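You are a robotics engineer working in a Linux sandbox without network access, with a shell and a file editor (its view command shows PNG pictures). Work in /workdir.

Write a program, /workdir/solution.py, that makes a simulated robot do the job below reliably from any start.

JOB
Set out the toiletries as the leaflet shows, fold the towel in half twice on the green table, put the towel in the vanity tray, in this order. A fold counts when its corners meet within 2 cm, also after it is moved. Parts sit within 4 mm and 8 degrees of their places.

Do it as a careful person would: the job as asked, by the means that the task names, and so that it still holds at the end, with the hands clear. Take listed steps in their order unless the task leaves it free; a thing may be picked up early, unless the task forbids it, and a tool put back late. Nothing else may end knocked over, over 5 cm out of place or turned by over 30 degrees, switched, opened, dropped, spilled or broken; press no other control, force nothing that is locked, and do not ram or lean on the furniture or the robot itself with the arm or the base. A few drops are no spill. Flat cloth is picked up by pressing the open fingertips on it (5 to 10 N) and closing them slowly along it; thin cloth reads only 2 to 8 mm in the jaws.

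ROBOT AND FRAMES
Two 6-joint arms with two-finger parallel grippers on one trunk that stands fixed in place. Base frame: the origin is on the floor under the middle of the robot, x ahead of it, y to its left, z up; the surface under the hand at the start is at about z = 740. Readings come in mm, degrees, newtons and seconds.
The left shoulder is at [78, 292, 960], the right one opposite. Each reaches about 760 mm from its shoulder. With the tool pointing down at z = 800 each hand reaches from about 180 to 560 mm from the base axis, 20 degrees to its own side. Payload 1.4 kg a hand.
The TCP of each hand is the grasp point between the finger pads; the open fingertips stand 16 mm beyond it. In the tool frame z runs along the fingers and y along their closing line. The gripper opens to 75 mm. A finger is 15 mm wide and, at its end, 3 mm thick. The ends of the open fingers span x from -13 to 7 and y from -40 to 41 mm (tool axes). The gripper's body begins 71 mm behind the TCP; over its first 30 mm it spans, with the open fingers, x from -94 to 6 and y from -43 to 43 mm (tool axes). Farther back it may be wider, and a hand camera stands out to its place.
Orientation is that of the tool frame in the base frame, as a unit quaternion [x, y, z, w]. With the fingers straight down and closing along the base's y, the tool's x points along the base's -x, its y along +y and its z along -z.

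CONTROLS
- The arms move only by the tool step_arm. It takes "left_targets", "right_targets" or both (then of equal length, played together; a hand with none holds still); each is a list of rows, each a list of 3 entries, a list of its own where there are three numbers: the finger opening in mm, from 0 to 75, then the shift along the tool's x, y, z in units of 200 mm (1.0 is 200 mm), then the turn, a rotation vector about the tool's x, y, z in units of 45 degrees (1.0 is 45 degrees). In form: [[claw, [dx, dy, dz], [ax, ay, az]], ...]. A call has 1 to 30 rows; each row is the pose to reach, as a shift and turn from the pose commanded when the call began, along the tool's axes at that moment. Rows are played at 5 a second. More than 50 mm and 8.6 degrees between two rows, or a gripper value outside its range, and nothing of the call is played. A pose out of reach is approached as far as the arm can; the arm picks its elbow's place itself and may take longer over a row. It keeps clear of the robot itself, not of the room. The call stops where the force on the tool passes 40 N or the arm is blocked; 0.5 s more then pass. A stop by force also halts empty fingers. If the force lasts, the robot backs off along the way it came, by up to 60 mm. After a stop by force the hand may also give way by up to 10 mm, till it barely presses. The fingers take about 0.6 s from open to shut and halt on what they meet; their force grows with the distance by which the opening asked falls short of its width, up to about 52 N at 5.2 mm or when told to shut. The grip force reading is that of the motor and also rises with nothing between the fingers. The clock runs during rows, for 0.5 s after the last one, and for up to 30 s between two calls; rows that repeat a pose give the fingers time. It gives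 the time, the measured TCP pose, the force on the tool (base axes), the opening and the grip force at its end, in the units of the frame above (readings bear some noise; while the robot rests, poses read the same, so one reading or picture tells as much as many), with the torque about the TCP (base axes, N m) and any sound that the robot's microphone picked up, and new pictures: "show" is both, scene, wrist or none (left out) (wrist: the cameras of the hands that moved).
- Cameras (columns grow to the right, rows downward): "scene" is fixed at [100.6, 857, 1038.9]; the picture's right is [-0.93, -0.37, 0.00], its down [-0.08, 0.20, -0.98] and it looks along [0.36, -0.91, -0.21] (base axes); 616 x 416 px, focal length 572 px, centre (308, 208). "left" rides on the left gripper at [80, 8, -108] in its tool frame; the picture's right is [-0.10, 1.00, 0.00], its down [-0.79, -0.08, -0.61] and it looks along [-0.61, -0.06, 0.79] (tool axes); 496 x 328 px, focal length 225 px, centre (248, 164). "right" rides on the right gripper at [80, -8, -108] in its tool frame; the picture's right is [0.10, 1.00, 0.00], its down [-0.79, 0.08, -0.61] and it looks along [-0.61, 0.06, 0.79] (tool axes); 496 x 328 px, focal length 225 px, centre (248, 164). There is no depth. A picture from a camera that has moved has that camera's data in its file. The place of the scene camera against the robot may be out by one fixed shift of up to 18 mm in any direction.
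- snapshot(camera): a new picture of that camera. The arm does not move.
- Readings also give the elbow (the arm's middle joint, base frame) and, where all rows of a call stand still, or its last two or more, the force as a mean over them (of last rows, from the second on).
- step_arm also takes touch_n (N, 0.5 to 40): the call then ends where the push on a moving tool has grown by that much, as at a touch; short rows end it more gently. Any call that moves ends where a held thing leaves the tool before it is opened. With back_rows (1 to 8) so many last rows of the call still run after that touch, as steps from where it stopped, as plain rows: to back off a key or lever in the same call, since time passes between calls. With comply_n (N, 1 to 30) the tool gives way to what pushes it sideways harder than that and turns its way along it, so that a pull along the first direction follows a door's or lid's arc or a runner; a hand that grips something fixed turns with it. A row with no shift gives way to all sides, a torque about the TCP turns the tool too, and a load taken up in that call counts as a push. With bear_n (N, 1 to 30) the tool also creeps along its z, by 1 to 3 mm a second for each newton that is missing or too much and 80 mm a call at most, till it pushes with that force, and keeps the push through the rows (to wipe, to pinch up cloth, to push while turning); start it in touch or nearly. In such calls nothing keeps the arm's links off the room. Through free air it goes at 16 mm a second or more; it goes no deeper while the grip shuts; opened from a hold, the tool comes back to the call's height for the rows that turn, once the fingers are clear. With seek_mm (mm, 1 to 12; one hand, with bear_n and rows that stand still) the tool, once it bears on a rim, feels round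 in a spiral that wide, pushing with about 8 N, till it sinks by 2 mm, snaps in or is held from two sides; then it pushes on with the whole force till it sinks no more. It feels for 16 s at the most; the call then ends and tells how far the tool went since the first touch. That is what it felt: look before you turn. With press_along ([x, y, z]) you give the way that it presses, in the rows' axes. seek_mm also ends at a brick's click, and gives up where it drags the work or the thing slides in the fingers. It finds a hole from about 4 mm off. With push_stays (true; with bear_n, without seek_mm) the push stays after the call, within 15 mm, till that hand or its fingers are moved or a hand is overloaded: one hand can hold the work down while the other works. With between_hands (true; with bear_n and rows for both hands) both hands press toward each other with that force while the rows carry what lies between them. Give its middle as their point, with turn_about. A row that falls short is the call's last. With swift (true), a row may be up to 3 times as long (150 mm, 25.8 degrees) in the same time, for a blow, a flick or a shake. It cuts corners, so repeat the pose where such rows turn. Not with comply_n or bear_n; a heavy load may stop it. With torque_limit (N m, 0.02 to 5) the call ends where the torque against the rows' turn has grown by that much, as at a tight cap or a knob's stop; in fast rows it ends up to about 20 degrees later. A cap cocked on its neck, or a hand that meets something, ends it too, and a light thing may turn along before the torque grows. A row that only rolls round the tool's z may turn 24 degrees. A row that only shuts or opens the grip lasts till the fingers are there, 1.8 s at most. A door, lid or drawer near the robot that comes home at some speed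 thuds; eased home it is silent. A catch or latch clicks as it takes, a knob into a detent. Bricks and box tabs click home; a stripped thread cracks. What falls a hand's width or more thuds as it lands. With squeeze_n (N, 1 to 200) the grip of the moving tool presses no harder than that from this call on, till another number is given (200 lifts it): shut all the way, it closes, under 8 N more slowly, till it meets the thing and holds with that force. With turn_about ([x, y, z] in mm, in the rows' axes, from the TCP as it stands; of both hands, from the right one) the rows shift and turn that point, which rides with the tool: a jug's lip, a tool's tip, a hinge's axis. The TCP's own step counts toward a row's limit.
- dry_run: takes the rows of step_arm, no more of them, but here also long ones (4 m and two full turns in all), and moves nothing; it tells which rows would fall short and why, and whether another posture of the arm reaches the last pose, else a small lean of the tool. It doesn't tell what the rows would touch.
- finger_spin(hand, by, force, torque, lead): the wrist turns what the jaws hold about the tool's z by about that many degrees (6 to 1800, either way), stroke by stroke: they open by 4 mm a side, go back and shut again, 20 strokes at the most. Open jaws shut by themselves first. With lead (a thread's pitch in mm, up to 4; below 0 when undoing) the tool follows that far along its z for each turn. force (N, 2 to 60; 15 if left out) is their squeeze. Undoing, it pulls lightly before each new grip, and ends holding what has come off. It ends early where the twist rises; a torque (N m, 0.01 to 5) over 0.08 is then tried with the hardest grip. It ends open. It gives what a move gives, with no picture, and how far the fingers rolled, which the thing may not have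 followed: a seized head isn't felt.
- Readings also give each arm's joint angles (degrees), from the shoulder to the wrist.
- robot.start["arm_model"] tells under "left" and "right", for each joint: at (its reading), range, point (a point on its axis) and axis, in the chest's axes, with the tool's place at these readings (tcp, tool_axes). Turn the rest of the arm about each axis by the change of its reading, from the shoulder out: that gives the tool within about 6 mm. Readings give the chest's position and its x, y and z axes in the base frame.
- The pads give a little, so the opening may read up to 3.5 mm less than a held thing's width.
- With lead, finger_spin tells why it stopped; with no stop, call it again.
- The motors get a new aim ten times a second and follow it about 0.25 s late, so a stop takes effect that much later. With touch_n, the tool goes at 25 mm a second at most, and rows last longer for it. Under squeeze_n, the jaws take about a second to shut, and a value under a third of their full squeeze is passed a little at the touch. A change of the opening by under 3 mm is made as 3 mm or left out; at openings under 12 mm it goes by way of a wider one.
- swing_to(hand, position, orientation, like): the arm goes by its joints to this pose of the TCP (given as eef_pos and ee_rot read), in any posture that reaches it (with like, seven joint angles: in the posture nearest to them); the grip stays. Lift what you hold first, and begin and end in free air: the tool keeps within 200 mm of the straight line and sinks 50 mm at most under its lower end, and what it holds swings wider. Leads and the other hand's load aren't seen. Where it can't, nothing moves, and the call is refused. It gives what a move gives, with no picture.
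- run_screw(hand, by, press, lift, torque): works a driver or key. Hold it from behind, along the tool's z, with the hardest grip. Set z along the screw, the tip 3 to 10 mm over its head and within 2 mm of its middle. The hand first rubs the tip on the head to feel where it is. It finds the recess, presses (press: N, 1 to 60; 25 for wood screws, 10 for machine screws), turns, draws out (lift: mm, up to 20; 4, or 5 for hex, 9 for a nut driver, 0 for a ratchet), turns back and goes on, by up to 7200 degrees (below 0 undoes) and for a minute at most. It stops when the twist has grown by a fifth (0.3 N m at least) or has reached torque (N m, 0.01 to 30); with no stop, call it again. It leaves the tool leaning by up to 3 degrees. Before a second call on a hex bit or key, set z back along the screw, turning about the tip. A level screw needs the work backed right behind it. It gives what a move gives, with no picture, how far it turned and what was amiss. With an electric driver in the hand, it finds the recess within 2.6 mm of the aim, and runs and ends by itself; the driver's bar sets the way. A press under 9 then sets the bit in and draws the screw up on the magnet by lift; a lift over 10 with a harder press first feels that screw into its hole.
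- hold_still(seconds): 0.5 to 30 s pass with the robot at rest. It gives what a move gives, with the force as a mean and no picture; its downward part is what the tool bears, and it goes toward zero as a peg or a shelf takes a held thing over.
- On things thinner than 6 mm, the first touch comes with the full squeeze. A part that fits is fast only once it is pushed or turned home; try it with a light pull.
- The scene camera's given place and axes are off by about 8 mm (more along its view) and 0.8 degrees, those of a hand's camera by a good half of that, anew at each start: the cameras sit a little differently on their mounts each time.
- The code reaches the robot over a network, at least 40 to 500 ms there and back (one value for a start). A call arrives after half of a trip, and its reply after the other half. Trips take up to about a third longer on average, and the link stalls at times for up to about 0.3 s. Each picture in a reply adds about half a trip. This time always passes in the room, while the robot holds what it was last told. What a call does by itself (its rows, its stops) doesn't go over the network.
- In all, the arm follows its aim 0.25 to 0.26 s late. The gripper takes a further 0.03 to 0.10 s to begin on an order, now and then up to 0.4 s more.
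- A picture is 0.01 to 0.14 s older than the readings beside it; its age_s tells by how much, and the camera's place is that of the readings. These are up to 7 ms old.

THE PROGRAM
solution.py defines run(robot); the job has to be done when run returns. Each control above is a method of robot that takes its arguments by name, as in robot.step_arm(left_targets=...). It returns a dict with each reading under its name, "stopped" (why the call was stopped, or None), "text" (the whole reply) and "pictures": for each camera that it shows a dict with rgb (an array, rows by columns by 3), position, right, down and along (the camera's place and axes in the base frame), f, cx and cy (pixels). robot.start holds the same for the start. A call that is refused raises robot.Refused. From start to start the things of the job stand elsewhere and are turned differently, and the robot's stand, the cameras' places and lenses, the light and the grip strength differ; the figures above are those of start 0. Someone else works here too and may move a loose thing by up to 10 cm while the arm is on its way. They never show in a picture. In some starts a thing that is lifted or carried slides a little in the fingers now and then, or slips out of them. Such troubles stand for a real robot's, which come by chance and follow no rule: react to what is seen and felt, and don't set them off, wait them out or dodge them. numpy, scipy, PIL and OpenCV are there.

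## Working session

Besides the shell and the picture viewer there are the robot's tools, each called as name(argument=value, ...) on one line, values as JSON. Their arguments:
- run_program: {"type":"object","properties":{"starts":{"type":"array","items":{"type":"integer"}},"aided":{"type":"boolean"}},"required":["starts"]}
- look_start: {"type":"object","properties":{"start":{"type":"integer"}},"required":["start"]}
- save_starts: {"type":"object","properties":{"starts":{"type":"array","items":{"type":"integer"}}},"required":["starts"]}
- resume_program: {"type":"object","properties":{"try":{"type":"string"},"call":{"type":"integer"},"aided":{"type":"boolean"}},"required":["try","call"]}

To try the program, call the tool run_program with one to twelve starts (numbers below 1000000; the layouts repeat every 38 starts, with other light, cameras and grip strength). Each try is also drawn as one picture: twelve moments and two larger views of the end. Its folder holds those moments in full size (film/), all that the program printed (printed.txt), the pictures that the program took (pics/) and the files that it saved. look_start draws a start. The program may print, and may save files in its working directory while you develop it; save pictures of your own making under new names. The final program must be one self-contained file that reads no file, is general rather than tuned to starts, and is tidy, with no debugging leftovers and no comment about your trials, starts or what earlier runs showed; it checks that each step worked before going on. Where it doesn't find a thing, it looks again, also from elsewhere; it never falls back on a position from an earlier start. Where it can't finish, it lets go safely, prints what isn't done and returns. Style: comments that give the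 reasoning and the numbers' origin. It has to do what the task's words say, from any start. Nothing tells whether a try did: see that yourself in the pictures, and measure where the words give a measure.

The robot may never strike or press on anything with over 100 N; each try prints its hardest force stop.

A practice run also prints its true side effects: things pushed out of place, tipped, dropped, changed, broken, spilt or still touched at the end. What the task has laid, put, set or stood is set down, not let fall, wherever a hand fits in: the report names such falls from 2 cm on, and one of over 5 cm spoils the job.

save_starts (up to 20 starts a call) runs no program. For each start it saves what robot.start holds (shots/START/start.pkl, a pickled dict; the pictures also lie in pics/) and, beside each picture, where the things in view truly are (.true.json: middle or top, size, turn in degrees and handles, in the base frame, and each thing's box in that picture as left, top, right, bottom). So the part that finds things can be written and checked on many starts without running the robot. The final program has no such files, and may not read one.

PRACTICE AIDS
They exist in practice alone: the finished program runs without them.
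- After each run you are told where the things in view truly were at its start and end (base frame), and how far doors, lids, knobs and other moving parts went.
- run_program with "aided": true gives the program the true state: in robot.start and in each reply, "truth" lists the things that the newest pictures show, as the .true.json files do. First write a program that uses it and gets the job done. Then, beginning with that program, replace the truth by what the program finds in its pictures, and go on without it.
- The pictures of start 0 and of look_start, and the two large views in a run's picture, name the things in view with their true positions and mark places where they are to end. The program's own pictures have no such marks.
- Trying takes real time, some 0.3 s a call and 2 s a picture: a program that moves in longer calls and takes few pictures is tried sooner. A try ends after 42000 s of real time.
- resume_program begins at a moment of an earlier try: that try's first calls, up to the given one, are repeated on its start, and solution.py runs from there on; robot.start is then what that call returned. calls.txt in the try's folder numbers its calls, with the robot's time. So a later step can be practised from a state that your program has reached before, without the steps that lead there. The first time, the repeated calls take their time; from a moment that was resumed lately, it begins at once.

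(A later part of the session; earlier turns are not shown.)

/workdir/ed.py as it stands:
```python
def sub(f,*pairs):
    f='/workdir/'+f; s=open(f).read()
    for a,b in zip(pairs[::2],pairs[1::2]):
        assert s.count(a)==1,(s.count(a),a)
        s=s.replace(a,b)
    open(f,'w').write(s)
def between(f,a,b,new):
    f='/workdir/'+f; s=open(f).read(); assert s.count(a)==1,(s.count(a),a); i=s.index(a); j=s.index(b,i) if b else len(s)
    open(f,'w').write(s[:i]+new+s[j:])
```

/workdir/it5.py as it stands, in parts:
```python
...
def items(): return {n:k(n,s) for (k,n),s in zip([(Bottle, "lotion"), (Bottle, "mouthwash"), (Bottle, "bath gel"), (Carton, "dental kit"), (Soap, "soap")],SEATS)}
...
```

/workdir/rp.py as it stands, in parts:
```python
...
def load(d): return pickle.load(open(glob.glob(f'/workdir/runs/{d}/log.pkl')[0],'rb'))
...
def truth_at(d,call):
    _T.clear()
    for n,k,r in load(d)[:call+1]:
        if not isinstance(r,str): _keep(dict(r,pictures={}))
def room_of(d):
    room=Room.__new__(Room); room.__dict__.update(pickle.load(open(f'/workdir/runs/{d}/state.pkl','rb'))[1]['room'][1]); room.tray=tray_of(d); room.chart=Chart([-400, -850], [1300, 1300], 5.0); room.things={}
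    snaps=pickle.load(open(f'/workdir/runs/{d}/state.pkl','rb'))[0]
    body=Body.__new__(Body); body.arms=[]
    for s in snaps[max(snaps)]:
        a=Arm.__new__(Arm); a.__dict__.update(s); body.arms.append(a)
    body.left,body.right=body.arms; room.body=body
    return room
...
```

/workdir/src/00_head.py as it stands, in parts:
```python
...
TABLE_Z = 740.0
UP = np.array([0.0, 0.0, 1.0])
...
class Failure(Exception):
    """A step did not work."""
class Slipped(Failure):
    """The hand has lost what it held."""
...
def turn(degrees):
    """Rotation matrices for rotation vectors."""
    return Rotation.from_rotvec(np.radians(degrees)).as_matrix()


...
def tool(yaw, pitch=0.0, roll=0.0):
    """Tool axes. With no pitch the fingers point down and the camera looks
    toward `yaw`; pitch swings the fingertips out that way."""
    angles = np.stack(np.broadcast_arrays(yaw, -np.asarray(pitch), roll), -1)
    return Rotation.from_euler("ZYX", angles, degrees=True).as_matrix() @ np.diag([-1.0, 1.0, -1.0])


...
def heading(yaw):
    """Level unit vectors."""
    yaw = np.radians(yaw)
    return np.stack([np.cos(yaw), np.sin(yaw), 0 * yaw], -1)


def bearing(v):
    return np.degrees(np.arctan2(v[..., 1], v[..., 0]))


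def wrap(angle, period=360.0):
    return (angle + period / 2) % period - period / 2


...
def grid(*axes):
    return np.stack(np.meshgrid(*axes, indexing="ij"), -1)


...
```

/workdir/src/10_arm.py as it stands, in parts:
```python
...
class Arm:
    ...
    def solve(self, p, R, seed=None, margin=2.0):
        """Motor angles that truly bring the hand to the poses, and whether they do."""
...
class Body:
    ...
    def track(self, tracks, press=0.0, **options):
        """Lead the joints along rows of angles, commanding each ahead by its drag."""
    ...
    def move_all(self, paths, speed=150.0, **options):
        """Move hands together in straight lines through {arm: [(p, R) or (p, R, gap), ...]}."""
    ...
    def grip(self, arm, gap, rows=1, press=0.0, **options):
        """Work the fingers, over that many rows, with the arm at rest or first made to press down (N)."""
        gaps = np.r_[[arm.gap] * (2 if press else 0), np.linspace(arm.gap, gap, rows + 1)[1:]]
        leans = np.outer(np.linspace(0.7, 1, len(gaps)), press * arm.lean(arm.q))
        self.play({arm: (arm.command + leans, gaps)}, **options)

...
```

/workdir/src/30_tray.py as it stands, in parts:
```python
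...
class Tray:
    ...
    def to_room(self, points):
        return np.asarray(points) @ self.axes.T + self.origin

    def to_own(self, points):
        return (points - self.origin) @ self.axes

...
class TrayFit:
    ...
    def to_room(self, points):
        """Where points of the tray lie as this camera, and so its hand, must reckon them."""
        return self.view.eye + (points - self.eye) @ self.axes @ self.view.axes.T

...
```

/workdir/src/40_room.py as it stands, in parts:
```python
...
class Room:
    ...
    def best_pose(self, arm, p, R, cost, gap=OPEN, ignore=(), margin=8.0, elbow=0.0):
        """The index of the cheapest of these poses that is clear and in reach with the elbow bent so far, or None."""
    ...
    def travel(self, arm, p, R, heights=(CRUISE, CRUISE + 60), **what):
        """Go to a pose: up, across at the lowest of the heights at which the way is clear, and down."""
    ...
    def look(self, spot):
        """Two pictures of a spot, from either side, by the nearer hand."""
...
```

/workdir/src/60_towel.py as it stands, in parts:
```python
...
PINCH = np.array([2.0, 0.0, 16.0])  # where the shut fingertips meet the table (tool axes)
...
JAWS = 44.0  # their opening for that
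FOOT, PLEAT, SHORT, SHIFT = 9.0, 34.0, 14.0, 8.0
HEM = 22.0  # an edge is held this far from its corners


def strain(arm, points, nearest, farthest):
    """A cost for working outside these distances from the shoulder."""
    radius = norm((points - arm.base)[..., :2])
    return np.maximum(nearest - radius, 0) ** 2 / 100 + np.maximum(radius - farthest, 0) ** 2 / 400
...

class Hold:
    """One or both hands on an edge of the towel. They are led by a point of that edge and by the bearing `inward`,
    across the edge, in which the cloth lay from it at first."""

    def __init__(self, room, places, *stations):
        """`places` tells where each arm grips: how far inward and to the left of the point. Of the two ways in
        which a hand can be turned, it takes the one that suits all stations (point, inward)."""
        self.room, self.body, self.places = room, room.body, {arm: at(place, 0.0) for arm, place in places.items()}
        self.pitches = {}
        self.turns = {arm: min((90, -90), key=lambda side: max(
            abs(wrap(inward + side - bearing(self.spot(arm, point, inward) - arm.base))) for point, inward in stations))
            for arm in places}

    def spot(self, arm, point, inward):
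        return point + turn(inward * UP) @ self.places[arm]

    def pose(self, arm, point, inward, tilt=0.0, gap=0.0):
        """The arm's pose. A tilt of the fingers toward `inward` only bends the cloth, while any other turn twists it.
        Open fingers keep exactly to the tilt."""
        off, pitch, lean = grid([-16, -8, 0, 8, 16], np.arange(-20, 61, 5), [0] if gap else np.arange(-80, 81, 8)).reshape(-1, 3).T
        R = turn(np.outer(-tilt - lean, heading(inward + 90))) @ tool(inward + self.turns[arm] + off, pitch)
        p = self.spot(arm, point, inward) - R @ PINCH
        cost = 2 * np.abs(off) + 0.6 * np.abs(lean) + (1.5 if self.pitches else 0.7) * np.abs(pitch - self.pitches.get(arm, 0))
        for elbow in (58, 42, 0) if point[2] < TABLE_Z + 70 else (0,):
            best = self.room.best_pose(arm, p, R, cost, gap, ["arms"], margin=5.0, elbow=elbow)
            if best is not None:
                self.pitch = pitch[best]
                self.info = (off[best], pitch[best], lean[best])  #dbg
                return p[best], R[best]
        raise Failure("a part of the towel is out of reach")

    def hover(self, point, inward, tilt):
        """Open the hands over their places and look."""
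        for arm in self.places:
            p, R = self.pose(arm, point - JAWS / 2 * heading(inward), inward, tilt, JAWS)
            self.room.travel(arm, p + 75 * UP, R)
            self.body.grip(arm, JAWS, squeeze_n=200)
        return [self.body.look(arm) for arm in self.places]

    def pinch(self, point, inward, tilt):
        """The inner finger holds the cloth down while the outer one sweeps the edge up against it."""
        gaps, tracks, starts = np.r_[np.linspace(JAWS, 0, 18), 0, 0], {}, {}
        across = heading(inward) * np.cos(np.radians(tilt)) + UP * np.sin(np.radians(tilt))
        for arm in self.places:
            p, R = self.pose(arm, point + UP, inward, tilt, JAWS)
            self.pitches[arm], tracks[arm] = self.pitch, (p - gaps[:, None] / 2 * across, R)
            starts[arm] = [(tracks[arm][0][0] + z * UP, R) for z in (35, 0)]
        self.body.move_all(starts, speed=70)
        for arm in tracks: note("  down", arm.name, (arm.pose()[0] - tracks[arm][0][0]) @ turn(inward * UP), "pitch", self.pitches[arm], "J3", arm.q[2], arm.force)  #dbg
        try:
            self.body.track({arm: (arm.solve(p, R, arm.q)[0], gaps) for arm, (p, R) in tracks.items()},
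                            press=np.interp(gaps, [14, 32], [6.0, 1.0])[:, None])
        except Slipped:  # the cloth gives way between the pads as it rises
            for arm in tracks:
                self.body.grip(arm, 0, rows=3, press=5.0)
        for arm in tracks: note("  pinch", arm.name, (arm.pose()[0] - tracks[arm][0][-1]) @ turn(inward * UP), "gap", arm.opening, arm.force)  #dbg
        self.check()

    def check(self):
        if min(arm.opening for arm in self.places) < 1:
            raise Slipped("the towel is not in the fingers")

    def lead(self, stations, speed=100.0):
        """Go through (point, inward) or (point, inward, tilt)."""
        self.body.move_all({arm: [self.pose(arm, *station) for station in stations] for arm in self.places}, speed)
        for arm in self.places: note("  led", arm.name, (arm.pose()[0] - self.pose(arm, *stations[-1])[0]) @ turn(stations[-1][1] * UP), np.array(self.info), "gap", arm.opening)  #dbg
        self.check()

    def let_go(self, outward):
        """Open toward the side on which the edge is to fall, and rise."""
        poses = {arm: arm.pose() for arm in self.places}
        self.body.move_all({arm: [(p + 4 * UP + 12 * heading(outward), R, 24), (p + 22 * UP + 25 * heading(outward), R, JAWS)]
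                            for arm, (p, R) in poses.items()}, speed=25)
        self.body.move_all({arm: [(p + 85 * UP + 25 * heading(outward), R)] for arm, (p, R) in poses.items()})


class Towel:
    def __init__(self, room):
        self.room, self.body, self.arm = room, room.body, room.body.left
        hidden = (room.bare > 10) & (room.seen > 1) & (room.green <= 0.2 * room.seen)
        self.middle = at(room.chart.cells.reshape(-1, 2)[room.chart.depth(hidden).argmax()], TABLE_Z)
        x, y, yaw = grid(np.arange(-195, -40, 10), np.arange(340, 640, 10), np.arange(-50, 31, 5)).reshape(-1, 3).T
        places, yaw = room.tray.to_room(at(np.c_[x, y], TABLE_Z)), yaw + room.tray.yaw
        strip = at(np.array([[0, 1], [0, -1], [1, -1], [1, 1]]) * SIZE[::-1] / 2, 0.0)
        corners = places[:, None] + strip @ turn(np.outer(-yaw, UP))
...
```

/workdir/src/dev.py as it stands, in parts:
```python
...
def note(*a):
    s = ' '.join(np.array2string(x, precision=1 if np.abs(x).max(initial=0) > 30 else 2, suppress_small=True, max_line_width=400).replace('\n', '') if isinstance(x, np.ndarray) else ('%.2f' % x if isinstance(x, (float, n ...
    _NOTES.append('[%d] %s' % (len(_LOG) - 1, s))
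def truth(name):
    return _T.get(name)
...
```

```bash
cd /workdir && cat src/55_setout.py; cat rp.py
```

```text
# ---------------------------------------------------------------- setting out the toiletries

PAD = np.array([0.0, 0.0, 10.0])  # the point between the pads that is put on an item's axis (tool axes)
PITCHES, SPINS = np.arange(-120, 121, 5.0), np.arange(0, 360, 15.0)
GRASPS = np.array([tool(SPINS, pitch) for pitch in PITCHES])
SEARCH_SPOTS = [[-190, 10], [-190, 260], [-150, -220], [-20, 280], [50, -60], [-120, 480]]  # all round the tray, in its frame
SQUEEZE = 22.0  # keeps an item from swivelling between the pads, and does not dent the carton


class Toiletries:
    """Puts the five items into their wells, in the leaflet's order."""

    def __init__(self, room, views):
        self.room, self.body = room, room.body
        leaflet = [(Bottle, "lotion"), (Bottle, "mouthwash"), (Bottle, "bath gel"), (Carton, "dental kit"), (Soap, "soap")]
        self.items = [kind(name, seat) for (kind, name), seat in zip(leaflet, SEATS)]
        missing = [item for item in self.items if not item.find(room, views)]
        self.chart_items()
        for item in missing:
            self.search(item)

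    def chart_items(self):
        found = [item for item in self.items if item.foot is not None]
        self.room.things = {item.name: item.balls(item.foot, item.axes) for item in found}
        self.room.tray.filled = [item.seat for item in found if self.off_seat(item) < 20]

    def off_seat(self, item):
        """How far the item's foot or top is from where it belongs."""
        miss = item.foot - self.room.tray.to_room(item.seat)
        return max(norm(miss), norm(miss + item.height * (item.axes[:, 2] - UP)))

    def search(self, item, views=()):
        """Look where the item was last or seemed to be, and then all over the table, until it shows."""
        room, views, done = self.room, list(views), []
        spots = list(room.tray.to_room(at(SEARCH_SPOTS, TABLE_Z)))
        if item.foot is not None:
            spots = [at(item.foot, TABLE_Z)] + sorted(spots, key=lambda spot: norm(spot - item.foot))
        while spots:
            fresh = item.hunch is not None and all(norm(item.hunch - spot) > 50 for spot in done)
            done.append(item.hunch if fresh else spots.pop(0))
            views += room.look(done[-1])
            if item.find(room, views):
                break
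        else:
            if not item.find(room, views, SURE):
                raise Failure("the %s was not found" % item.name)
        self.chart_items()

    def take_stock(self, doubted):
        """Look afresh at the tray and find these items. Returns all that are not in their wells."""
        room = self.room
        views = room.look(room.tray.to_room([-65, -45, TRAY_TOP]))
        room.follow_tray(views)
        for item in [item for item in doubted if not self.in_well(item, views)]:
            score, foot, axes = item.fit(views, room.tray.to_room(item.seat + 3 * UP), room.tray.axes, [5, 5, 4, 10, 10, 6], 14)
            note("   leaning %.2f" % score, foot - room.tray.to_room(item.seat), axes[:, 2])  #dbg
            if score > 1.35 * SURE:  # it leans on the rim
                item.foot, item.axes = foot, axes
            else:
                self.search(item, views)
        self.chart_items()
        return [item for item in self.items if self.off_seat(item) > 0.1]

    def in_well(self, item, views, sure=SURE):
        """Whether the item shows upright in its well."""
        tray = self.room.tray
        seat = tray.to_room(item.seat)
        score, foot, axes = item.fit(views, seat, tray.axes, [2, 2, 0.3, 0, 0, 4])
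        if score > sure and norm(foot - seat) > item.leeway:  # the picture's own well may be the better mark
            foot = foot + at(seat, TRAY_TOP) - self.mouth(item, views)
        note("at well", item.name, "%.2f" % score, np.array(item.parts), foot - seat, "truth", -off_truth(tray, item, tray.to_room(item.seat), tray.axes))  #dbg
        if score < sure or norm(foot - seat) > item.leeway:
            return False
        item.foot, item.axes = seat, tray.axes
        return True

    def grasp(self, item, foot, axes, grasps):
        """Hand poses for grasps given in the item's frame."""
        R = axes @ grasps
        p = foot + item.hold * axes[:, 2] - R @ PAD
        lowest = (p[..., 2:] + R[..., 2, :] @ np.array([[7, 0, TIP], [-13, 0, TIP]]).T).min(-1)
        # The fingertips stay off the ground, and off the part of the item that goes into the well.
        floor = self.room.tray.ground(foot + item.hold * axes[:, 2]) + 1 + (TRAY_TOP - item.seat[2] + 2) * max(axes[2, 2], 0)
        return p + np.maximum(floor - lowest, 0)[..., None] * UP, R

    def costs(self, arm, item, foot, axes):
        """What each grasp costs on the item in this pose; infinite where it is not possible."""
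        p, R = self.grasp(item, foot, axes, GRASPS)
        aside = np.abs(wrap(bearing(R[..., 1]) - 90 - bearing(p - arm.base)))
        slant = np.degrees(np.arccos(np.clip(-R[..., 2, 2], -1, 1)))
        uneven = np.abs(R[..., 2, 1])  # how far from level the fingers close
        worth = (uneven < 0.15 + 0.3 * axes[2, 2]) & (aside < 110) & (slant < 62) & (norm(p - arm.base) < 760)
        costs = np.full(worth.shape, np.inf)
        if worth.any():
            clear = self.room.clearance(arm, p[worth], R[worth], 2 * item.half[1] + 18, [item.name, "arms"])
            sight = np.linspace(p[worth] + R[worth] @ arm.eye, foot + 15 * UP, 12)
            hidden = np.clip(8 - self.room.distance(sight, [item.name]).min(0), 0, 20)
            costs[worth] = np.where(clear > 3, 3 * np.maximum(14 - clear, 0) + 3 * hidden, np.inf)
        for lift in (0, 45):
            possible = np.isfinite(costs)
            if possible.any():  # an arm that is nearly straight cannot be placed finely
                q, reached = arm.solve(p[possible] + lift * UP, R[possible], margin=4.0)
                cramped = 0.3 * np.maximum(50 - arm.elbow_room(q), 0)
                costs[possible] += np.where(reached, 0.02 * np.maximum(68 - q[:, 2], 0) ** 2 + cramped, np.inf)
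        return costs + 0.3 * slant + 0.002 * aside ** 2 + 40 * uneven

    def stages(self, item):
        """Poses in which to set the item down for a new grip: first upright, then as it lies but turned."""
        room, chart = self.room, self.room.chart
        bay = room.tray.to_room(at(grid([-80, -15, 50], [-15, 75]).reshape(-1, 2), TRAY_FLOOR))
        near = at([arm.base + reach * heading(yaw) for arm in self.body.arms for reach in (300, 380, 460)
                   for yaw in range(-45, 46, 15)], TABLE_Z)
        free = np.minimum(room.bare, chart.depth(room.green > 0.6 * room.seen))  # and not on the towel
        free = np.minimum(chart.read(free, near), room.distance(near + 15 * UP, [item.name]))
        near = sorted(near[free > 45], key=lambda place: norm(place - item.foot))[:9:2]
        yield [(place, room.tray.axes) for place in [*bay, *near]]
        if item.axes[2, 2] < 0.3:
            lift = np.abs(item.axes[2]) @ item.half * UP
            yield [(place + lift - item.half[2] * axes[:, 2], axes)
                   for place in [bay[0], *near] for axes in turn(np.outer(SPINS[::3], UP)) @ item.axes]

    def plan(self, item, away_from=None):
        """The next move: item, arm, grasp, and the pose in which to set it down. That is its well if one grasp
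        suits both ends, or else the stage from which the way on is cheapest. None if there is no way."""
        tray = self.room.tray

        def tables(foot, axes):
            return np.array([self.costs(arm, item, foot, axes) for arm in self.body.arms])

        def stop(foot, axes, costs, onward):
            """What it costs from here on, over [arm, pitch, spin] and the item's turn on arrival in steps of the spins."""
            return np.stack([np.roll(costs, -step, 2) for step in range(len(SPINS))], -1) + onward, foot, axes

        def stage(foot, axes, ways_on):
            costs = tables(foot, axes)
            onward = [(np.roll(costs, -step, 2) + ways_on).min() for step in range(len(SPINS))]
            return stop(foot, axes, costs, onward + only_every(90) + 30)

        def only_every(degrees):
            return np.where(item.round | (SPINS % degrees == 0), 0, np.inf)

        seat, here = tray.to_room(item.seat), tables(item.foot, item.axes)
        stops = [stop(seat, tray.axes, tables(seat, tray.axes) + only_every(90), only_every(180))]
        for poses in self.stages(item):
            ways_on = np.min([costs.min(-1) for costs, _, _ in stops], 0)
            if away_from or (here + ways_on).min() > 75:
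                stops += [stage(*pose, ways_on) for pose in poses]
        stops = [(here[..., None] + costs + (np.inf if away_from and norm(goal - away_from.foot) < 130 else 0)
                  + (500 if away_from and goal is seat else 0), goal, axes) for costs, goal, axes in stops]
        costs, goal, axes = min(stops, key=lambda stop: stop[0].min())
        if costs.min() >= 500:
            return None
        arm, pitch, spin, step = np.unravel_index(costs.argmin(), costs.shape)
        note("plan", item.name, self.body.arms[arm].name, "pitch", PITCHES[pitch], "yaws", wrap(SPINS[spin] + bearing(item.axes[:, 0])), wrap(SPINS[spin] + SPINS[step]), "cost", costs.min(), "direct" if goal is seat else tray.to_own(goal), "" if axes[2, 2] > 0.5 else axes[:, 2])  #dbg
        return item, self.body.arms[arm], GRASPS[pitch, spin], goal, axes @ turn(SPINS[step] * UP)

    def hover(self, arm, item, grasp):
        """Bring the open hand over the item, drawn back or tilted as far as needed to see all of it, and look."""
        p, R = self.grasp(item, item.foot, item.axes, grasp)
        back, tilt = grid([0, 30, 60, 90], [0, 10, 20, 30, 40]).reshape(-1, 2).T
        p, R = at(p, TABLE_Z + 125) + np.outer(back, unit(at(R[:, 0], 0.0))), R @ turn(np.outer(tilt, [0, 1, 0]))
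        eye, axes = arm.camera(p, R)
        ends = np.array([((item.foot + end * item.axes[:, 2] - eye)[:, None] @ axes)[:, 0] for end in (0, item.height)])
        cut_off = ((ends[..., 1] - item.radius) / ends[..., 2]).min(0) < -0.68  # the picture's upper edge
        self.room.make_way(arm)
        best = self.room.best_pose(arm, p, R, back + 4 * tilt + 500 * cut_off, item.width(grasp) + 18, margin=4.0) or 0
        self.room.travel(arm, p[best], R[best])
        self.body.grip(arm, item.width(grasp) + 18)
        return self.body.look(arm)

    def pick_up(self, arm, item, grasp, views):
        """Grip the item. Returns its pose in the tool's frame."""
        body, tray, axes, width = self.body, self.room.tray, item.axes, item.width(grasp)
        if not item.rest(tray, views, item.foot, item.axes):
            raise Failure("the %s is no longer where it was" % item.name)
        p, R = self.grasp(item, item.foot, axes if item.round else item.axes, grasp)
        body.move(arm, (p + 55 * UP, R), (p + 4 * UP, R), speed=90)
        body.nudge(arm, PAD, p + R @ PAD)
        # With a second view from between the fingers, its place against the hand needs no known height.
        views.append(body.look(arm))
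        if np.median(views[1].light[views[1].free]) < 12:  # the camera is right over the robot's own base
            views.pop()
        score, foot, axes = item.fit(views, item.foot, item.axes, [4, 4, 3 * len(views) - 3, 0, 0, 4], 12, by_colour=0)
        note("  near score", item.fit(views[-1:], foot, axes, [1, 1, 1, 0, 0, 1], 4, by_colour=0)[0])  #dbg
        if item.fit(views[-1:], foot, axes, [1, 1, 1, 0, 0, 1], 4, by_colour=0)[0] < SURE:
            raise Failure("the %s is not between the fingers" % item.name)
        body.grip(arm, 0, squeeze_n=SQUEEZE)
        body.grip(arm, 0, rows=2)
        note("gripped", item.name, "%.2f" % score, arm.opening, width, "hand off", (arm.pose()[0] - p) @ R, "item", foot - item.foot)  #dbg
        if not -5 < arm.opening - width < 3:
            raise Failure("the %s was not gripped" % item.name)
        p, R = arm.pose()
        foot, axes = (foot - p) @ R, R.T @ axes
        held = (foot + item.hold * axes[:, 2]) * [1, 0, 1]  # the pads centre the item and bring its axis into their plane
        axes = align(axes[:, 2], unit(axes[:, 2] * [1, 0, 1])) @ axes
        return held - item.hold * axes[:, 2], axes

    @staticmethod
    def hand_for(held, foot, R, axis=UP):
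        """The hand's pose, near the axes R, that brings the held item's foot there and its axis this way."""
        R = align(R @ held[1][:, 2], axis) @ R
        return foot - R @ held[0], R

    @staticmethod
    def in_hand(view, item, held):
        """How the item sits in the fingers now. It may have slid down, or swivelled about the pads."""
        p, R = view.arm.pose(view.q)
        foot, axes, pad = p + R @ held[0], R @ held[1], p + R @ PAD
        results = [item.fit([view], foot, axes, [0.8, 0.8, 0.6, 0.5, 0.5, 0.5], by_colour=0)]
        guesses = [(0, 0), (6, 0), (12, 0), (19, 0), (0, -7), (0, 7)]
        if results[0][0] < 1.2 * SURE:
            guesses += [(0, side * swivel) for side in (-1, 1) for swivel in range(14, 50, 7)]
        for slide, swivel in guesses:
            swung = turn(swivel * R[:, 1])
            results.append(item.fit([view], pad + swung @ (foot - pad) - slide * UP, swung @ axes,
                                    [1.2, 1.2, 2, 0.5, 0.5, 0.5], by_colour=0))
        # One picture can mislead, so a change has to fit it clearly better.
        favour = [1.12] + [0.9 if swivel else 1.0 for _, swivel in guesses]
        best = np.argmax([result[0] for result in results] * np.array(favour))
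        note("in hand", np.array([r[0] for r in results]), results[best][1] - foot, np.degrees(results[best][2][:2, 2] - axes[:2, 2]), "SLID" if best else "")  #dbg
        _, foot, axes = results[best]
        return (foot - p) @ R, R.T @ axes

    def mouth(self, item, views):
        """Where the item's well opens, as this hand must reckon it. A view tells the direction five times
        better than the distance."""
        tray, weights, total = self.room.tray, 0, 0
        for view in views:
            fit = max((TrayFit(view, tray, near, 0.3) for near in (True, False)), key=lambda fit: fit.count)
            point = fit.to_room(at(item.seat, TRAY_TOP))
            note("  mouth", fit.count, fit.wells, fit.fair, point - tray.to_room(at(item.seat, TRAY_TOP)))  #dbg
            if fit.fair:
                weight = np.eye(3) - 0.96 * np.outer(*[unit(point - view.eye)] * 2)
                weights, total = weights + weight, total + weight @ point
        if not np.any(weights):
            raise Failure("the tray is no longer where it was")
        return np.linalg.solve(weights, total)

    def insert(self, arm, item, held, R):
        """Stand the held item in its well. There is 1.4 mm of play, about what the camera and the arm are good for,
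        so each touch on the rim rules out one place and the likeliest that is left comes next."""
        body, depth = self.body, TRAY_TOP - item.seat[2]
        views = [body.look(arm)]
        held = self.in_hand(views[0], item, held)
        body.move(arm, self.hand_for(held, self.mouth(item, views) + 14 * UP, R), speed=50)
        views.append(body.look(arm))
        mouth = self.mouth(item, views)
        offsets = grid(np.arange(-8, 8.1, 0.5), np.arange(-4, 4.1, 0.5)).reshape(-1, 2)
        places = mouth + offsets @ [np.cross(R[:, 1], UP), at(R[:, 1], 0.0)]
        odds = (1 + norm((offsets - [0.8, 0]) / [2.5, 1.3]) ** 2) ** -2
        rim = mouth[2]
        for _ in range(9):
            held = self.in_hand(views[-1], item, held)
            note("  off truth", off_truth(self.room.tray, item, arm.pose()[0] + arm.pose()[1] @ held[0] - mouth + self.room.tray.to_room(at(item.seat, TRAY_TOP)), arm.pose()[1] @ held[1]))  #dbg
            if not item.round:
                R = turn(wrap(self.room.tray.yaw - bearing(R @ held[1][:, 0]), 180) * UP) @ R
            aim = places[odds.argmax()]
            p, R = self.hand_for(held, aim, R)
            body.move(arm, (p + 14 * UP, R), (p + 9 * UP, R), speed=30)
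            for height in (5.5, 3.5, 3, 2.5, 2):
                miss = body.nudge(arm, held[0], aim + height * UP) - aim
                note("    nudge", miss)  #dbg
                if miss[2] < 5 and norm(miss[:2]) < 0.7:
                    break
            note("  try", offsets[odds.argmax()], "J3 %d" % arm.q[2])  #dbg
            foot = body.lower(arm, held[0], aim - depth * UP)
            rim = max(rim, foot[2])
            if foot[2] < min(rim, mouth[2] + 3) - 0.6 * depth:
                return
            odds *= 1 - 0.8 * np.exp(-(norm((places - foot)[:, :2]) / 1.5) ** 4)
            body.move(arm, (p + 14 * UP, R), speed=40)
            views.append(body.look(arm))
        raise Failure("the %s does not go into its well" % item.name)

    def set_down(self, arm, p, R):
        self.body.move(arm, (p + 10 * UP, R), speed=60)
        self.body.lower(arm, PAD, p + R @ PAD - 3 * UP)

    def carry(self, arm, item, held, p, R):
        """Take the held item to a pose, as low as the way allows: it may slip out."""
        heights = max(p[2], self.hand_for(held, (TRAY_TOP + 22) * UP, R)[0][2]) + np.array([0, 30, 60, 85])
        self.room.travel(arm, p, R, heights, ignore=[item.name], load=item.balls(*held))
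        if arm.opening < 15:
            raise Slipped("the %s has slipped out" % item.name)

    def release(self, arm):
        p, R = arm.pose()
        self.body.move(arm, (p, R))  # takes off the pressure, which would push the freed hand down
        self.body.grip(arm, min(arm.opening + 18, OPEN), rows=2)
        self.body.move(arm, (at(p, max(p[2], TABLE_Z + 130)), R), speed=100)

    def next_move(self, item):
        """A move of the item or, if it has fallen against others, of one of those."""
        others = [other for other in self.items if self.off_seat(other) > 25 and 0 < norm(other.foot - item.foot) < 130]
        move = self.plan(item)
        for other in sorted(others, key=lambda other: norm(other.foot - item.foot - item.hold * item.axes[:, 2])):
            move = move or self.plan(other, away_from=item)
        if not move:
            raise Failure("the %s cannot be brought to its well" % item.name)
        return move

    def bring(self, item, arm, grasp, goal, axes):
        """Make a move. True if the item then stands in its well."""
        to_well = norm(goal - self.room.tray.to_room(item.seat)) < 1
        views = [self.hover(arm, item, grasp)]
        if self.off_seat(item) < 25 and self.in_well(item, views):  # the look from afar has erred
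            return True
        try:
            held = self.pick_up(arm, item, grasp, views)
            taken = arm.pose()
            try:
                p, R = self.hand_for(held, at(goal, TRAY_TOP + 28), axes @ grasp, axes[:, 2])
                self.carry(arm, item, held, p, R)
                if to_well:
                    self.insert(arm, item, held, R)
                else:
                    self.set_down(arm, *self.hand_for(self.in_hand(self.body.look(arm), item, held), goal, R, axes[:, 2]))
            except Failure:
                if arm.opening > 15:  # still in the hand: back to where it stood
                    self.carry(arm, item, held, taken[0] + 25 * UP, taken[1])
                    self.set_down(arm, *taken)
                else:
                    item.foot = at(arm.pose()[0], TABLE_Z)
                raise
        finally:
            self.release(arm)
        item.foot, item.axes = goal, axes
        views = [self.body.look(arm)]  # the hand's shadow dulls the item now
        if not (self.in_well(item, views, 0.6 * SURE) if to_well else item.rest(self.room.tray, views, goal, axes)):
            raise Failure("the %s is not where it was put" % item.name)
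        self.chart_items()
        return to_well

    def set_out(self, astray=None):
        """Bring the items to their wells, until a look at the tray shows them all there."""
        astray, troubles = list(self.items if astray is None else astray), 0
        for _ in range(30):
            if not astray:
                return
            try:
                if self.bring(*self.next_move(astray[0])):
                    astray = astray[1:] or self.take_stock(self.items)
            except Failure as trouble:  #dbg
                note("TROUBLE", trouble)  #dbg
                troubles += 1  #dbg
                if troubles > 8: raise  #dbg
                astray = self.take_stock([item for item in self.items if item not in astray[1:]])  #dbg
            except Failure:
                troubles += 1
                if troubles > 8:
                    raise
                astray = self.take_stock([item for item in self.items if item not in astray[1:]])
        raise Failure("the %s does not stay in its well" % astray[0].name)


"""offline helpers: load the sources and replay a logged try"""
import glob,pickle,sys,numpy as np,cv2
from PIL import Image
np.set_printoptions(linewidth=200,suppress=True,precision=2)
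for _f in sorted(glob.glob('/workdir/src/[0-9]*.py')): exec(compile(open(_f).read(),_f,'exec'))
if 'run' not in globals(): run=None
exec(open('/workdir/src/dev.py').read())
NOTES=_NOTES
class End(BaseException): pass
def unpack(r):
    return dict(r,pictures={k:dict(v,rgb=cv2.imdecode(v['rgb'],1)) for k,v in r['pictures'].items()})
def load(d): return pickle.load(open(glob.glob(f'/workdir/runs/{d}/log.pkl')[0],'rb'))
class Replay:
    class Refused(Exception): pass
    def __init__(s,d,stop=None): s.L=load(d); s.i=0; s.start=unpack(s.L[0][2]); s.stop=stop or len(s.L)
    def __getattr__(s,n):
        def f(**k):
            s.i+=1
            if s.i>=min(len(s.L),s.stop+1) or s.L[s.i][0]!=n: raise End(f'{s.i} {n}')
            r=s.L[s.i][2]
            if isinstance(r,str): raise s.Refused(r)
            return unpack(r)
        return f
def sheet(ims,out='v/a.png',cols=4,scale=1):
    ims=[cv2.resize(np.ascontiguousarray(i),None,fx=scale,fy=scale,interpolation=cv2.INTER_CUBIC if scale>1 else cv2.INTER_AREA) for i in ims]
    h=max(i.shape[0] for i in ims);w=max(i.shape[1] for i in ims)
    M=np.zeros((h*-(-len(ims)//cols),w*min(cols,len(ims)),3),np.uint8)
    for k,i in enumerate(ims): M[k//cols*h:k//cols*h+i.shape[0],k%cols*w:k%cols*w+i.shape[1]]=i
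    Image.fromarray(M).save('/workdir/'+out)
def label(im,t):
    im=np.ascontiguousarray(im).copy(); cv2.putText(im,str(t),(4,14),0,0.5,(255,255,0)); return im
def pics(d,lo=0,hi=10**9,cam=None):
    return [label(p['rgb'],f'{i} {c}') for i,(n,k,r) in enumerate(load(d)) if lo<=i<=hi and not isinstance(r,str) for c,p in unpack(r)['pictures'].items() if cam in(None,c)]
def views_of(d,lo=0,hi=10**9,cam=None):
    """{call: View} rebuilt from the state snapshots"""
    snaps,objs=pickle.load(open(f'/workdir/runs/{d}/state.pkl','rb')); out={}
    for i,(n,k,r) in enumerate(load(d)):
        if not lo<=i<=hi or isinstance(r,str) or i not in snaps: continue
        for c,p in unpack(r)['pictures'].items():
            if c=='scene' or cam not in(None,c): continue
            a=Arm.__new__(Arm); a.__dict__.update(snaps[i-1 if i-1 in snaps else i][c=='right']); a.errors=snaps[max(snaps)][c=='right']['errors']; out[i]=View(a,p); out[i].raw=p['rgb']
    return out
def tray_of(d):
    t=Tray(0,0,0); t.__dict__.update(pickle.load(open(f'/workdir/runs/{d}/state.pkl','rb'))[1]['tray'][1]); return t
def truth_at(d,call):
    _T.clear()
    for n,k,r in load(d)[:call+1]:
        if not isinstance(r,str): _keep(dict(r,pictures={}))
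def room_of(d):
    room=Room.__new__(Room); room.__dict__.update(pickle.load(open(f'/workdir/runs/{d}/state.pkl','rb'))[1]['room'][1]); room.tray=tray_of(d); room.chart=Chart([-400, -850], [1300, 1300], 5.0); room.things={}
    snaps=pickle.load(open(f'/workdir/runs/{d}/state.pkl','rb'))[0]
    body=Body.__new__(Body); body.arms=[]
    for s in snaps[max(snaps)]:
        a=Arm.__new__(Arm); a.__dict__.update(s); body.arms.append(a)
    body.left,body.right=body.arms; room.body=body
    return room
def crops(d,lo,hi=10**9,cols=5,scale=1,box=(60,330,150,450)):
    out=[]
    for i,(n,k,r) in enumerate(load(d)):
        if lo<=i<=hi and not isinstance(r,str):
            for c,p in unpack(r)['pictures'].items():
                out.append(label(cv2.resize(p['rgb'][box[0]:box[1],box[2]:box[3]],(260,220)) if c=='scene' else p['rgb'][:220,118:378],f'{i} {c}'))
    sheet(out,cols=cols,scale=scale)
```

```bash
cd /workdir && ls runs | tail -25 | tr '\n' ' '; echo; for d in runs/024_*; do echo $d; grep -E "FOLD1|FOLD2" $d/notes.txt | cut -c1-170; done; for d in runs/03[0-3]*; do echo $d; grep -E "start|pinched|top |down \[|FOLD|laid|free|hanging" $d/notes.txt | cut -c1-170; done
```

```text
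023_start12 023_start2 023_start23 023_start29 023_start34 023_start4 023_start7 023_start8 024_start0 024_start1 024_start11 024_start17 024_start2 024_start20 024_start34 024_start7 025_start1 026_start1 027_start1 028_start1 029_start1 030_start1 031_start17 032_start17 033_start17 
runs/024_start0
runs/024_start1
[383] FOLD1 [[-10,203,3],[-13,-193,3],[-2,-180,13],[4,201,9]]   D [15, 20]
[417] FOLD2 [[3,-189,29],[-12,-190,3],[-11,-177,9],[14,-213,3]]   D [30, 27, 37, 14, 35, 44]
runs/024_start11
runs/024_start17
[655] FOLD1 [[8,-189,18],[27,187,9],[7,195,3],[1,-198,4]]   D [18, 22]
[683] FOLD2 [[0,-186,9],[-7,-214,9],[1,-197,18],[-3,-187,3]]   D [29, 14, 7, 21, 28, 18]
runs/024_start2
runs/024_start20
runs/024_start34
runs/024_start7
runs/030_start1
[407] pinched [[-1,201,7],[-13,-193,3],[-5,-181,13],[5,191,22]] tips [[23,187,7]] D [19, 18]
[410] top [[8,60,159],[-13,-193,3],[-5,-181,13],[5,28,161]] tips [[20,34,152]] D [32, 18]
[413] down [[8,-157,40],[-11,-195,3],[-8,-182,12],[-1,-164,31]] tips [[15,-162,22]] D [56, 41, 15, 16, 43, 27]
[416] FOLD2 [[-7,-173,32],[-11,-194,3],[-8,-182,9],[13,-199,16]]   D [36, 25, 36, 14, 28, 28]
runs/031_start17
[697] start [[0,-186,9],[-7,-28,0],[1,-11,9],[-3,-1,-6]]   D [29]
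[716] pinched [[0,-186,9],[-7,-29,0],[1,-11,9],[-3,-2,-6]] tips [[66,-31,3]] D [30]
[718] hanging [[-21,-200,62],[4,-22,-31],[-3,-34,5],[15,20,-16]] tips [[59,-211,224]] D [57]
[719] laid [[-26,-160,9],[5,-44,-4],[0,-20,9],[6,-3,-6]] tips [[59,-30,11]] D [44]
[722] free [[-26,-161,9],[6,-44,-4],[0,-20,9],[6,-2,-6]]   D [44]
[740] pinched [[-26,-161,9],[6,-44,-4],[2,-21,9],[6,-3,-6]] tips [[52,-23,1]] D [44]
[741] laid [[-17,-101,9],[10,-44,-4],[3,-18,9],[6,-2,-6]] tips [[52,51,5]] D [45]
[744] free [[-17,-101,9],[10,-44,-4],[3,-19,9],[6,-2,-6]]   D [45]
[761] pinched [[-14,-95,14],[38,-33,12],[20,-12,32],[6,-2,-11]] tips [[50,-92,11]] D [50]
[763] hanging [[-17,12,199],[7,-11,225],[-7,16,240],[95,-85,67]] tips [[48,17,220]] D [33, 11, 30]
[766] laid [[71,-232,16],[90,-319,56],[122,-310,35],[99,-243,25]] tips [[84,-353,20]] D [30, 33, 77, 71]
[770] free [[71,-232,15],[34,-301,12],[55,-292,24],[99,-243,25]]   D [78, 62, 30, 23, 66]
runs/032_start17
[665] start [[8,-189,18],[27,187,9],[7,195,3],[1,-198,4]]   D [11, 22]
[672] pinched [[5,-193,11],[13,193,11],[12,201,3],[0,-194,4]] tips [[77,180,4]] D [5, 8]
[674] top [[5,-193,11],[58,-18,106],[4,42,143],[0,-194,4]] tips [[73,40,136]] D [5]
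[676] down [[5,-194,11],[19,28,5],[7,39,9],[-5,0,-7]] tips [[70,-147,20]] D [41]
[678] FOLD2 [[3,-195,11],[20,28,5],[8,39,7],[-4,0,-7]]   D [41]
runs/033_start17
[665] start [[8,-189,18],[27,187,9],[7,195,3],[1,-198,4]]   D [11, 22]
[672] pinched [[4,-190,11],[17,194,15],[22,200,11],[-1,-191,4]] tips [[68,172,3]] D [5, 8]
[674] top [[4,-190,11],[16,16,149],[22,25,150],[-1,-191,4]] tips [[67,-14,136]] D [5, 11]
[676] down [[3,-188,12],[9,23,43],[11,43,39],[-5,-1,-8]] tips [[62,-144,19]] D [47]
[678] FOLD2 [[2,-188,11],[-7,5,9],[3,26,21],[-4,-1,-8]]   D [28]
[688] free [[0,-189,11],[-6,3,7],[3,21,11],[-3,-1,-8]]   D [23]
[696] free [[1,-189,10],[-8,3,8],[2,20,12],[-2,0,-7]]   D [20]
```

```bash
cd /workdir && python3 -c "
from rp import *
truth_at('033_*',10**6); print(_T['towel'] if False else truth('towel')); print(truth('vanity tray_top'))
"; python3 - <<'E'
import json,glob
out=[]
for s in range(38):
    for f in glob.glob(f'/workdir/shots/{s}/pics/*.true.json'):
        j=json.load(open(f)); j=j if isinstance(j,list) else j.get('things',j)
        t=[x for x in j if isinstance(x,dict) and x.get('name')=='vanity tray' and 'top' in x]
        if t: out.append((s,[round(v) for v in t[0]['top'][:2]])); break
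print(out)
E
```

```text
{'name': 'towel', 'centre': [331.0, 223.0, 752.0], 'corners': [[405.0, 120.0, 743.0], [404.0, 317.0, 752.0], [266.0, 324.0, 759.0], [263.0, 129.0, 758.0]], 'top_z': 776.0, 'own_corners': [[271.0, 126.0, 750.0], [263.0, 129.0, 758.0], [273.0, 146.0, 762.0], [269.0, 126.0, 743.0]], 'lies_open': 0.28}
{'name': 'vanity tray', 'top': [420.0, -41.0, 746.0], 'size': [200.0, 260.0], 'yaw': -90.0}
[(0, [520, -91]), (1, [620, -91]), (2, [420, -141]), (3, [570, -141]), (4, [570, -191]), (5, [570, -141]), (6, [570, -141]), (7, [570, -141]), (8, [470, -41]), (9, [420, -191]), (10, [570, -191]), (11, [520, -191]), (12, [470, -241]), (13, [470, -91]), (14, [520, -191]), (15, [570, -141]), (16, [470, -141]), (17, [420, -41]), (18, [520, -191]), (19, [573, 233]), (20, [520, -241]), (21, [570, -141]), (22, [570, -141]), (23, [470, -141]), (24, [470, -41]), (25, [520, -241]), (26, [470, -241]), (27, [520, -91]), (28, [470, -141]), (29, [570, -141]), (30, [520, -241]), (31, [570, -141]), (32, [570, -141]), (33, [470, -141]), (34, [538, 268]), (35, [520, -91]), (36, [620, -91]), (37, [520, -91])]
```

```bash
cd /workdir && cat ed.py; python3 -c "
from rp import *
for d in sorted(glob.glob('runs/024_*')+glob.glob('runs/023_*')):
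    d=d[5:]; room=room_of(d); T=Towel(room); t=room.tray
    print(d, t.to_room([0,34,0.]).round(), 'site', T.site[0].round(), round(T.site[1]), t.to_own(T.site[0]).round())
a=room.body.right; print(a.low,a.high, a.axes)
print(room.body.left.low, room.body.left.high)
"; sed -n 1,40p src/30_tray.py
```

```text
def sub(f,*pairs):
    f='/workdir/'+f; s=open(f).read()
    for a,b in zip(pairs[::2],pairs[1::2]):
        assert s.count(a)==1,(s.count(a),a)
        s=s.replace(a,b)
    open(f,'w').write(s)
def between(f,a,b,new):
    f='/workdir/'+f; s=open(f).read(); assert s.count(a)==1,(s.count(a),a); i=s.index(a); j=s.index(b,i) if b else len(s)
    open(f,'w').write(s[:i]+new+s[j:])
023_start12 [ 482. -239.    0.] site [316. 247. 740.] -10 [-165.  520.  740.]
023_start2 [ 414. -146.    0.] site [261. 261. 740.] -10 [-155.  440.  740.]
023_start23 [ 467. -137.    0.] site [281. 258. 740.] -5 [-185.  430.  740.]
023_start29 [ 578. -136.    0.] site [381. 239. 740.] -5 [-195.  410.  740.]
023_start34 [534. 271.   0.] site [143. 397. 740.] 40 [-185.  400.  740.]
023_start4 [ 561. -188.    0.] site [373. 236. 740.] -5 [-185.  460.  740.]
023_start7 [ 575. -137.    0.] site [378. 228. 740.] 0 [-195.  400.  740.]
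023_start8 [479. -37.   0.] site [282. 317. 740.] 0 [-195.  390.  740.]
024_start0 [506. -95.   0.] site [323. 282. 740.] -5 [-185.  410.  740.]
024_start1 [607. -91.   0.] site [412. 285. 740.] -5 [-195.  410.  740.]
024_start11 [ 513. -193.    0.] site [327. 263. 740.] -5 [-185.  490.  740.]
024_start17 [413. -41.   0.] site [239. 316. 740.] 5 [-175.  390.  740.]
024_start2 [ 414. -146.    0.] site [262. 261. 740.] -10 [-155.  440.  740.]
024_start20 [ 514. -245.    0.] site [331. 262. 740.] -5 [-185.  540.  740.]
024_start34 [533. 271.   0.] site [143. 397. 740.] 40 [-185.  400.  740.]
024_start7 [ 576. -137.    0.] site [378. 228. 740.] 0 [-195.  400.  740.]
[-148.  -88.    2.  -88.    2. -118.] [173. 118. 175.  88. 178. 118.] [[ 0.    0.    1.  ]
 [-0.3   0.95  0.  ]
 [-0.3   0.95  0.  ]
 [-0.3   0.95  0.  ]
 [-0.95 -0.3  -0.  ]
 [ 0.    0.01 -1.  ]]
[-148.  -88.    2.  -88.    2. -118.] [173. 118. 175.  88. 178. 118.]
# ---------------------------------------------------------------- the tray

# The tray's own frame: origin on the floor under its middle, x along the row of wells from the soap's
# toward the bottles', y from that row toward the towel's compartment. Sizes as measured on the tray.
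TRAY_HALF = np.array([138.0, 142.0])
TRAY_TOP = TABLE_Z + 24
TRAY_FLOOR = TABLE_Z + 6
BAY_MIDDLE, BAY_HALF = np.array([0.0, 34.0]), np.array([130.0, 100.0])
WELL_Y = -104.0
ROUND_WELLS = [(110.0, 16.4), (60.0, 16.4), (10.0, 16.4), (-100.0, 24.6)]  # x, radius
SQUARE_WELL_X, SQUARE_WELL_HALF = -40.0, np.array([12.3, 18.3])
SEATS = np.array([[x, WELL_Y, TRAY_TOP - depth] for x, depth in ((110, 16), (60, 16), (10, 16), (-40, 16), (-100, 6))])
BEVEL = 0.7  # rims are rounded, so their dark side shows this much wider


class Tray:
    """Where the tray stands."""

    def __init__(self, x, y, yaw):
        self.origin, self.yaw, self.axes = np.array([x, y, 0.0]), yaw, turn(yaw * UP)
        self.filled = []  # seats that are taken

    def to_room(self, points):
        return np.asarray(points) @ self.axes.T + self.origin

    def to_own(self, points):
        return (points - self.origin) @ self.axes

    def ground(self, point):
        """The height on which a thing stands here."""
        own = self.to_own(point)[:2]
        for seat in SEATS:
            if norm(own - seat[:2]) < 8:
                return seat[2]
        if (np.abs(own - BAY_MIDDLE) < BAY_HALF).all():
            return TRAY_FLOOR
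        return TRAY_TOP if (np.abs(own) < TRAY_HALF).all() else TABLE_Z


def tray_edges(eye, rough, filled):
```

```bash
cd /workdir && cp src/60_towel.py exp/towel_v3.txt && python3 - <<'E'
from ed import *
F='src/60_towel.py'
sub(F,'FOOT, PLEAT, SHORT, SHIFT = 9.0, 34.0, 14.0, 8.0\n','')
sub(F,'''HEM = 22.0  # an edge is held this far from its corners
''','''HEM = 22.0  # an edge is held this far from its corners
STRIP = np.array([395.0, 143.0])  # folded once
PACKET = np.array([210.0, 148.0])  # folded twice
SHIFT = 8.0
RELEASE_TILT, TOUCH_TILT = 15.0, 70.0
''')
between(F,'class Hold:','class Towel:','''class Hold:
    """One or both hands on an edge of the towel. They are led by a point on the line that they grip and by the
    bearing `inward`, across the edge, in which the cloth lay from it at first."""

    def __init__(self, room, places, *stations, jaws=JAWS):
        """`places` tells how far to the left of the point each arm grips. Of the two ways in which a hand can be
        turned, it takes the one that suits all stations (point, inward)."""
        self.room, self.body, self.jaws, self.pitches = room, room.body, jaws, {}
        self.places = {arm: np.array([0.0, left, 0.0]) for arm, left in places.items()}
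        self.turns = {arm: min((90, -90), key=lambda side: max(
            abs(wrap(inward + side - bearing(self.spot(arm, point, inward) - arm.base))) for point, inward in stations))
            for arm in places}

    def spot(self, arm, point, inward):
        return point + turn(inward * UP) @ self.places[arm]

    def pose(self, arm, point, inward, tilt=0.0, gap=0.0):
        """The arm's pose. A tilt of the fingers toward `inward` only bends the cloth, while any other turn twists it.
        Open fingers keep exactly to the tilt."""
        off, pitch, lean = grid([-16, -8, 0, 8, 16], np.arange(-20, 61, 5), [0] if gap else np.arange(-80, 81, 8)).reshape(-1, 3).T
        R = turn(np.outer(-tilt - lean, heading(inward + 90))) @ tool(inward + self.turns[arm] + off, pitch)
        p = self.spot(arm, point, inward) - R @ PINCH
        cost = 2 * np.abs(off) + 0.6 * np.abs(lean) + (1.5 if self.pitches else 0.7) * np.abs(pitch - self.pitches.get(arm, 0))
        for elbow in (58, 42, 0) if point[2] < TABLE_Z + 70 else (0,):
            best = self.room.best_pose(arm, p, R, cost, gap, ["arms"], margin=5.0, elbow=elbow)
            if best is not None:
                self.pitch = pitch[best]
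                self.info = (off[best], pitch[best], lean[best])  #dbg
                return p[best], R[best]
        raise Failure("a part of the towel is out of reach")

    def hover(self, point, inward, tilt):
        """Open the hands over their places and look."""
        for arm in self.places:
            p, R = self.pose(arm, point - self.jaws / 2 * heading(inward), inward, tilt, self.jaws)
            self.room.travel(arm, p + 75 * UP, R)
            self.body.grip(arm, self.jaws, squeeze_n=200)
        return [self.body.look(arm) for arm in self.places]

    def pinch(self, point, inward, tilt):
        """The inner finger holds the cloth down while the outer one sweeps the edge up against it."""
        gaps, tracks, starts = np.r_[np.linspace(self.jaws, 0, 18), 0, 0], {}, {}
        across = heading(inward) * np.cos(np.radians(tilt)) + UP * np.sin(np.radians(tilt))
        for arm in self.places:
            p, R = self.pose(arm, point + UP, inward, tilt, self.jaws)
            self.pitches[arm], tracks[arm] = self.pitch, (p - gaps[:, None] / 2 * across, R)
            starts[arm] = [(tracks[arm][0][0] + z * UP, R) for z in (35, 0)]
        self.body.move_all(starts, speed=70)
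        for arm in tracks: note("  down", arm.name, (arm.pose()[0] - tracks[arm][0][0]) @ turn(inward * UP), "pitch", self.pitches[arm], "J3", arm.q[2], arm.force)  #dbg
        try:
            self.body.track({arm: (arm.solve(p, R, arm.q)[0], gaps) for arm, (p, R) in tracks.items()},
                            press=np.interp(gaps, [14, 32], [6.0, 1.0])[:, None])
        except Slipped:  # the cloth gives way between the pads as it rises
            for arm in tracks:
                self.body.grip(arm, 0, rows=3, press=5.0)
        for arm in tracks: note("  pinch", arm.name, (arm.pose()[0] - tracks[arm][0][-1]) @ turn(inward * UP), "gap", arm.opening, arm.force)  #dbg
        self.check()

    def check(self):
        if min(arm.opening for arm in self.places) < 1:
            raise Slipped("the towel is not in the fingers")

    def lead(self, stations, speed=100.0):
        """Go through (point, inward, tilt)."""
        self.body.move_all({arm: [self.pose(arm, *station) for station in stations] for arm in self.places}, speed)
        for arm in self.places: note("  led", arm.name, (arm.pose()[0] - self.pose(arm, *stations[-1])[0]) @ turn(stations[-1][1] * UP), np.array(self.info), "gap", arm.opening)  #dbg
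        self.check()

    def let_go(self, outward):
        """Open toward the side on which the edge is to fall, and rise."""
        poses = {arm: arm.pose() for arm in self.places}
        self.body.move_all({arm: [(p + 4 * UP + 12 * heading(outward), R, 24), (p + 22 * UP + 25 * heading(outward), R, JAWS)]
                            for arm, (p, R) in poses.items()}, speed=25)
        self.body.move_all({arm: [(p + 85 * UP + 25 * heading(outward), R)] for arm, (p, R) in poses.items()})


''')
E
grep -n "across" exp/towel_v3.txt
```

```text
76:    across the edge, in which the cloth lay from it at first."""
116:        across = heading(inward) * np.cos(np.radians(tilt)) + UP * np.sin(np.radians(tilt))
119:            self.pitches[arm], tracks[arm] = self.pitch, (p - gaps[:, None] / 2 * across, R)
```

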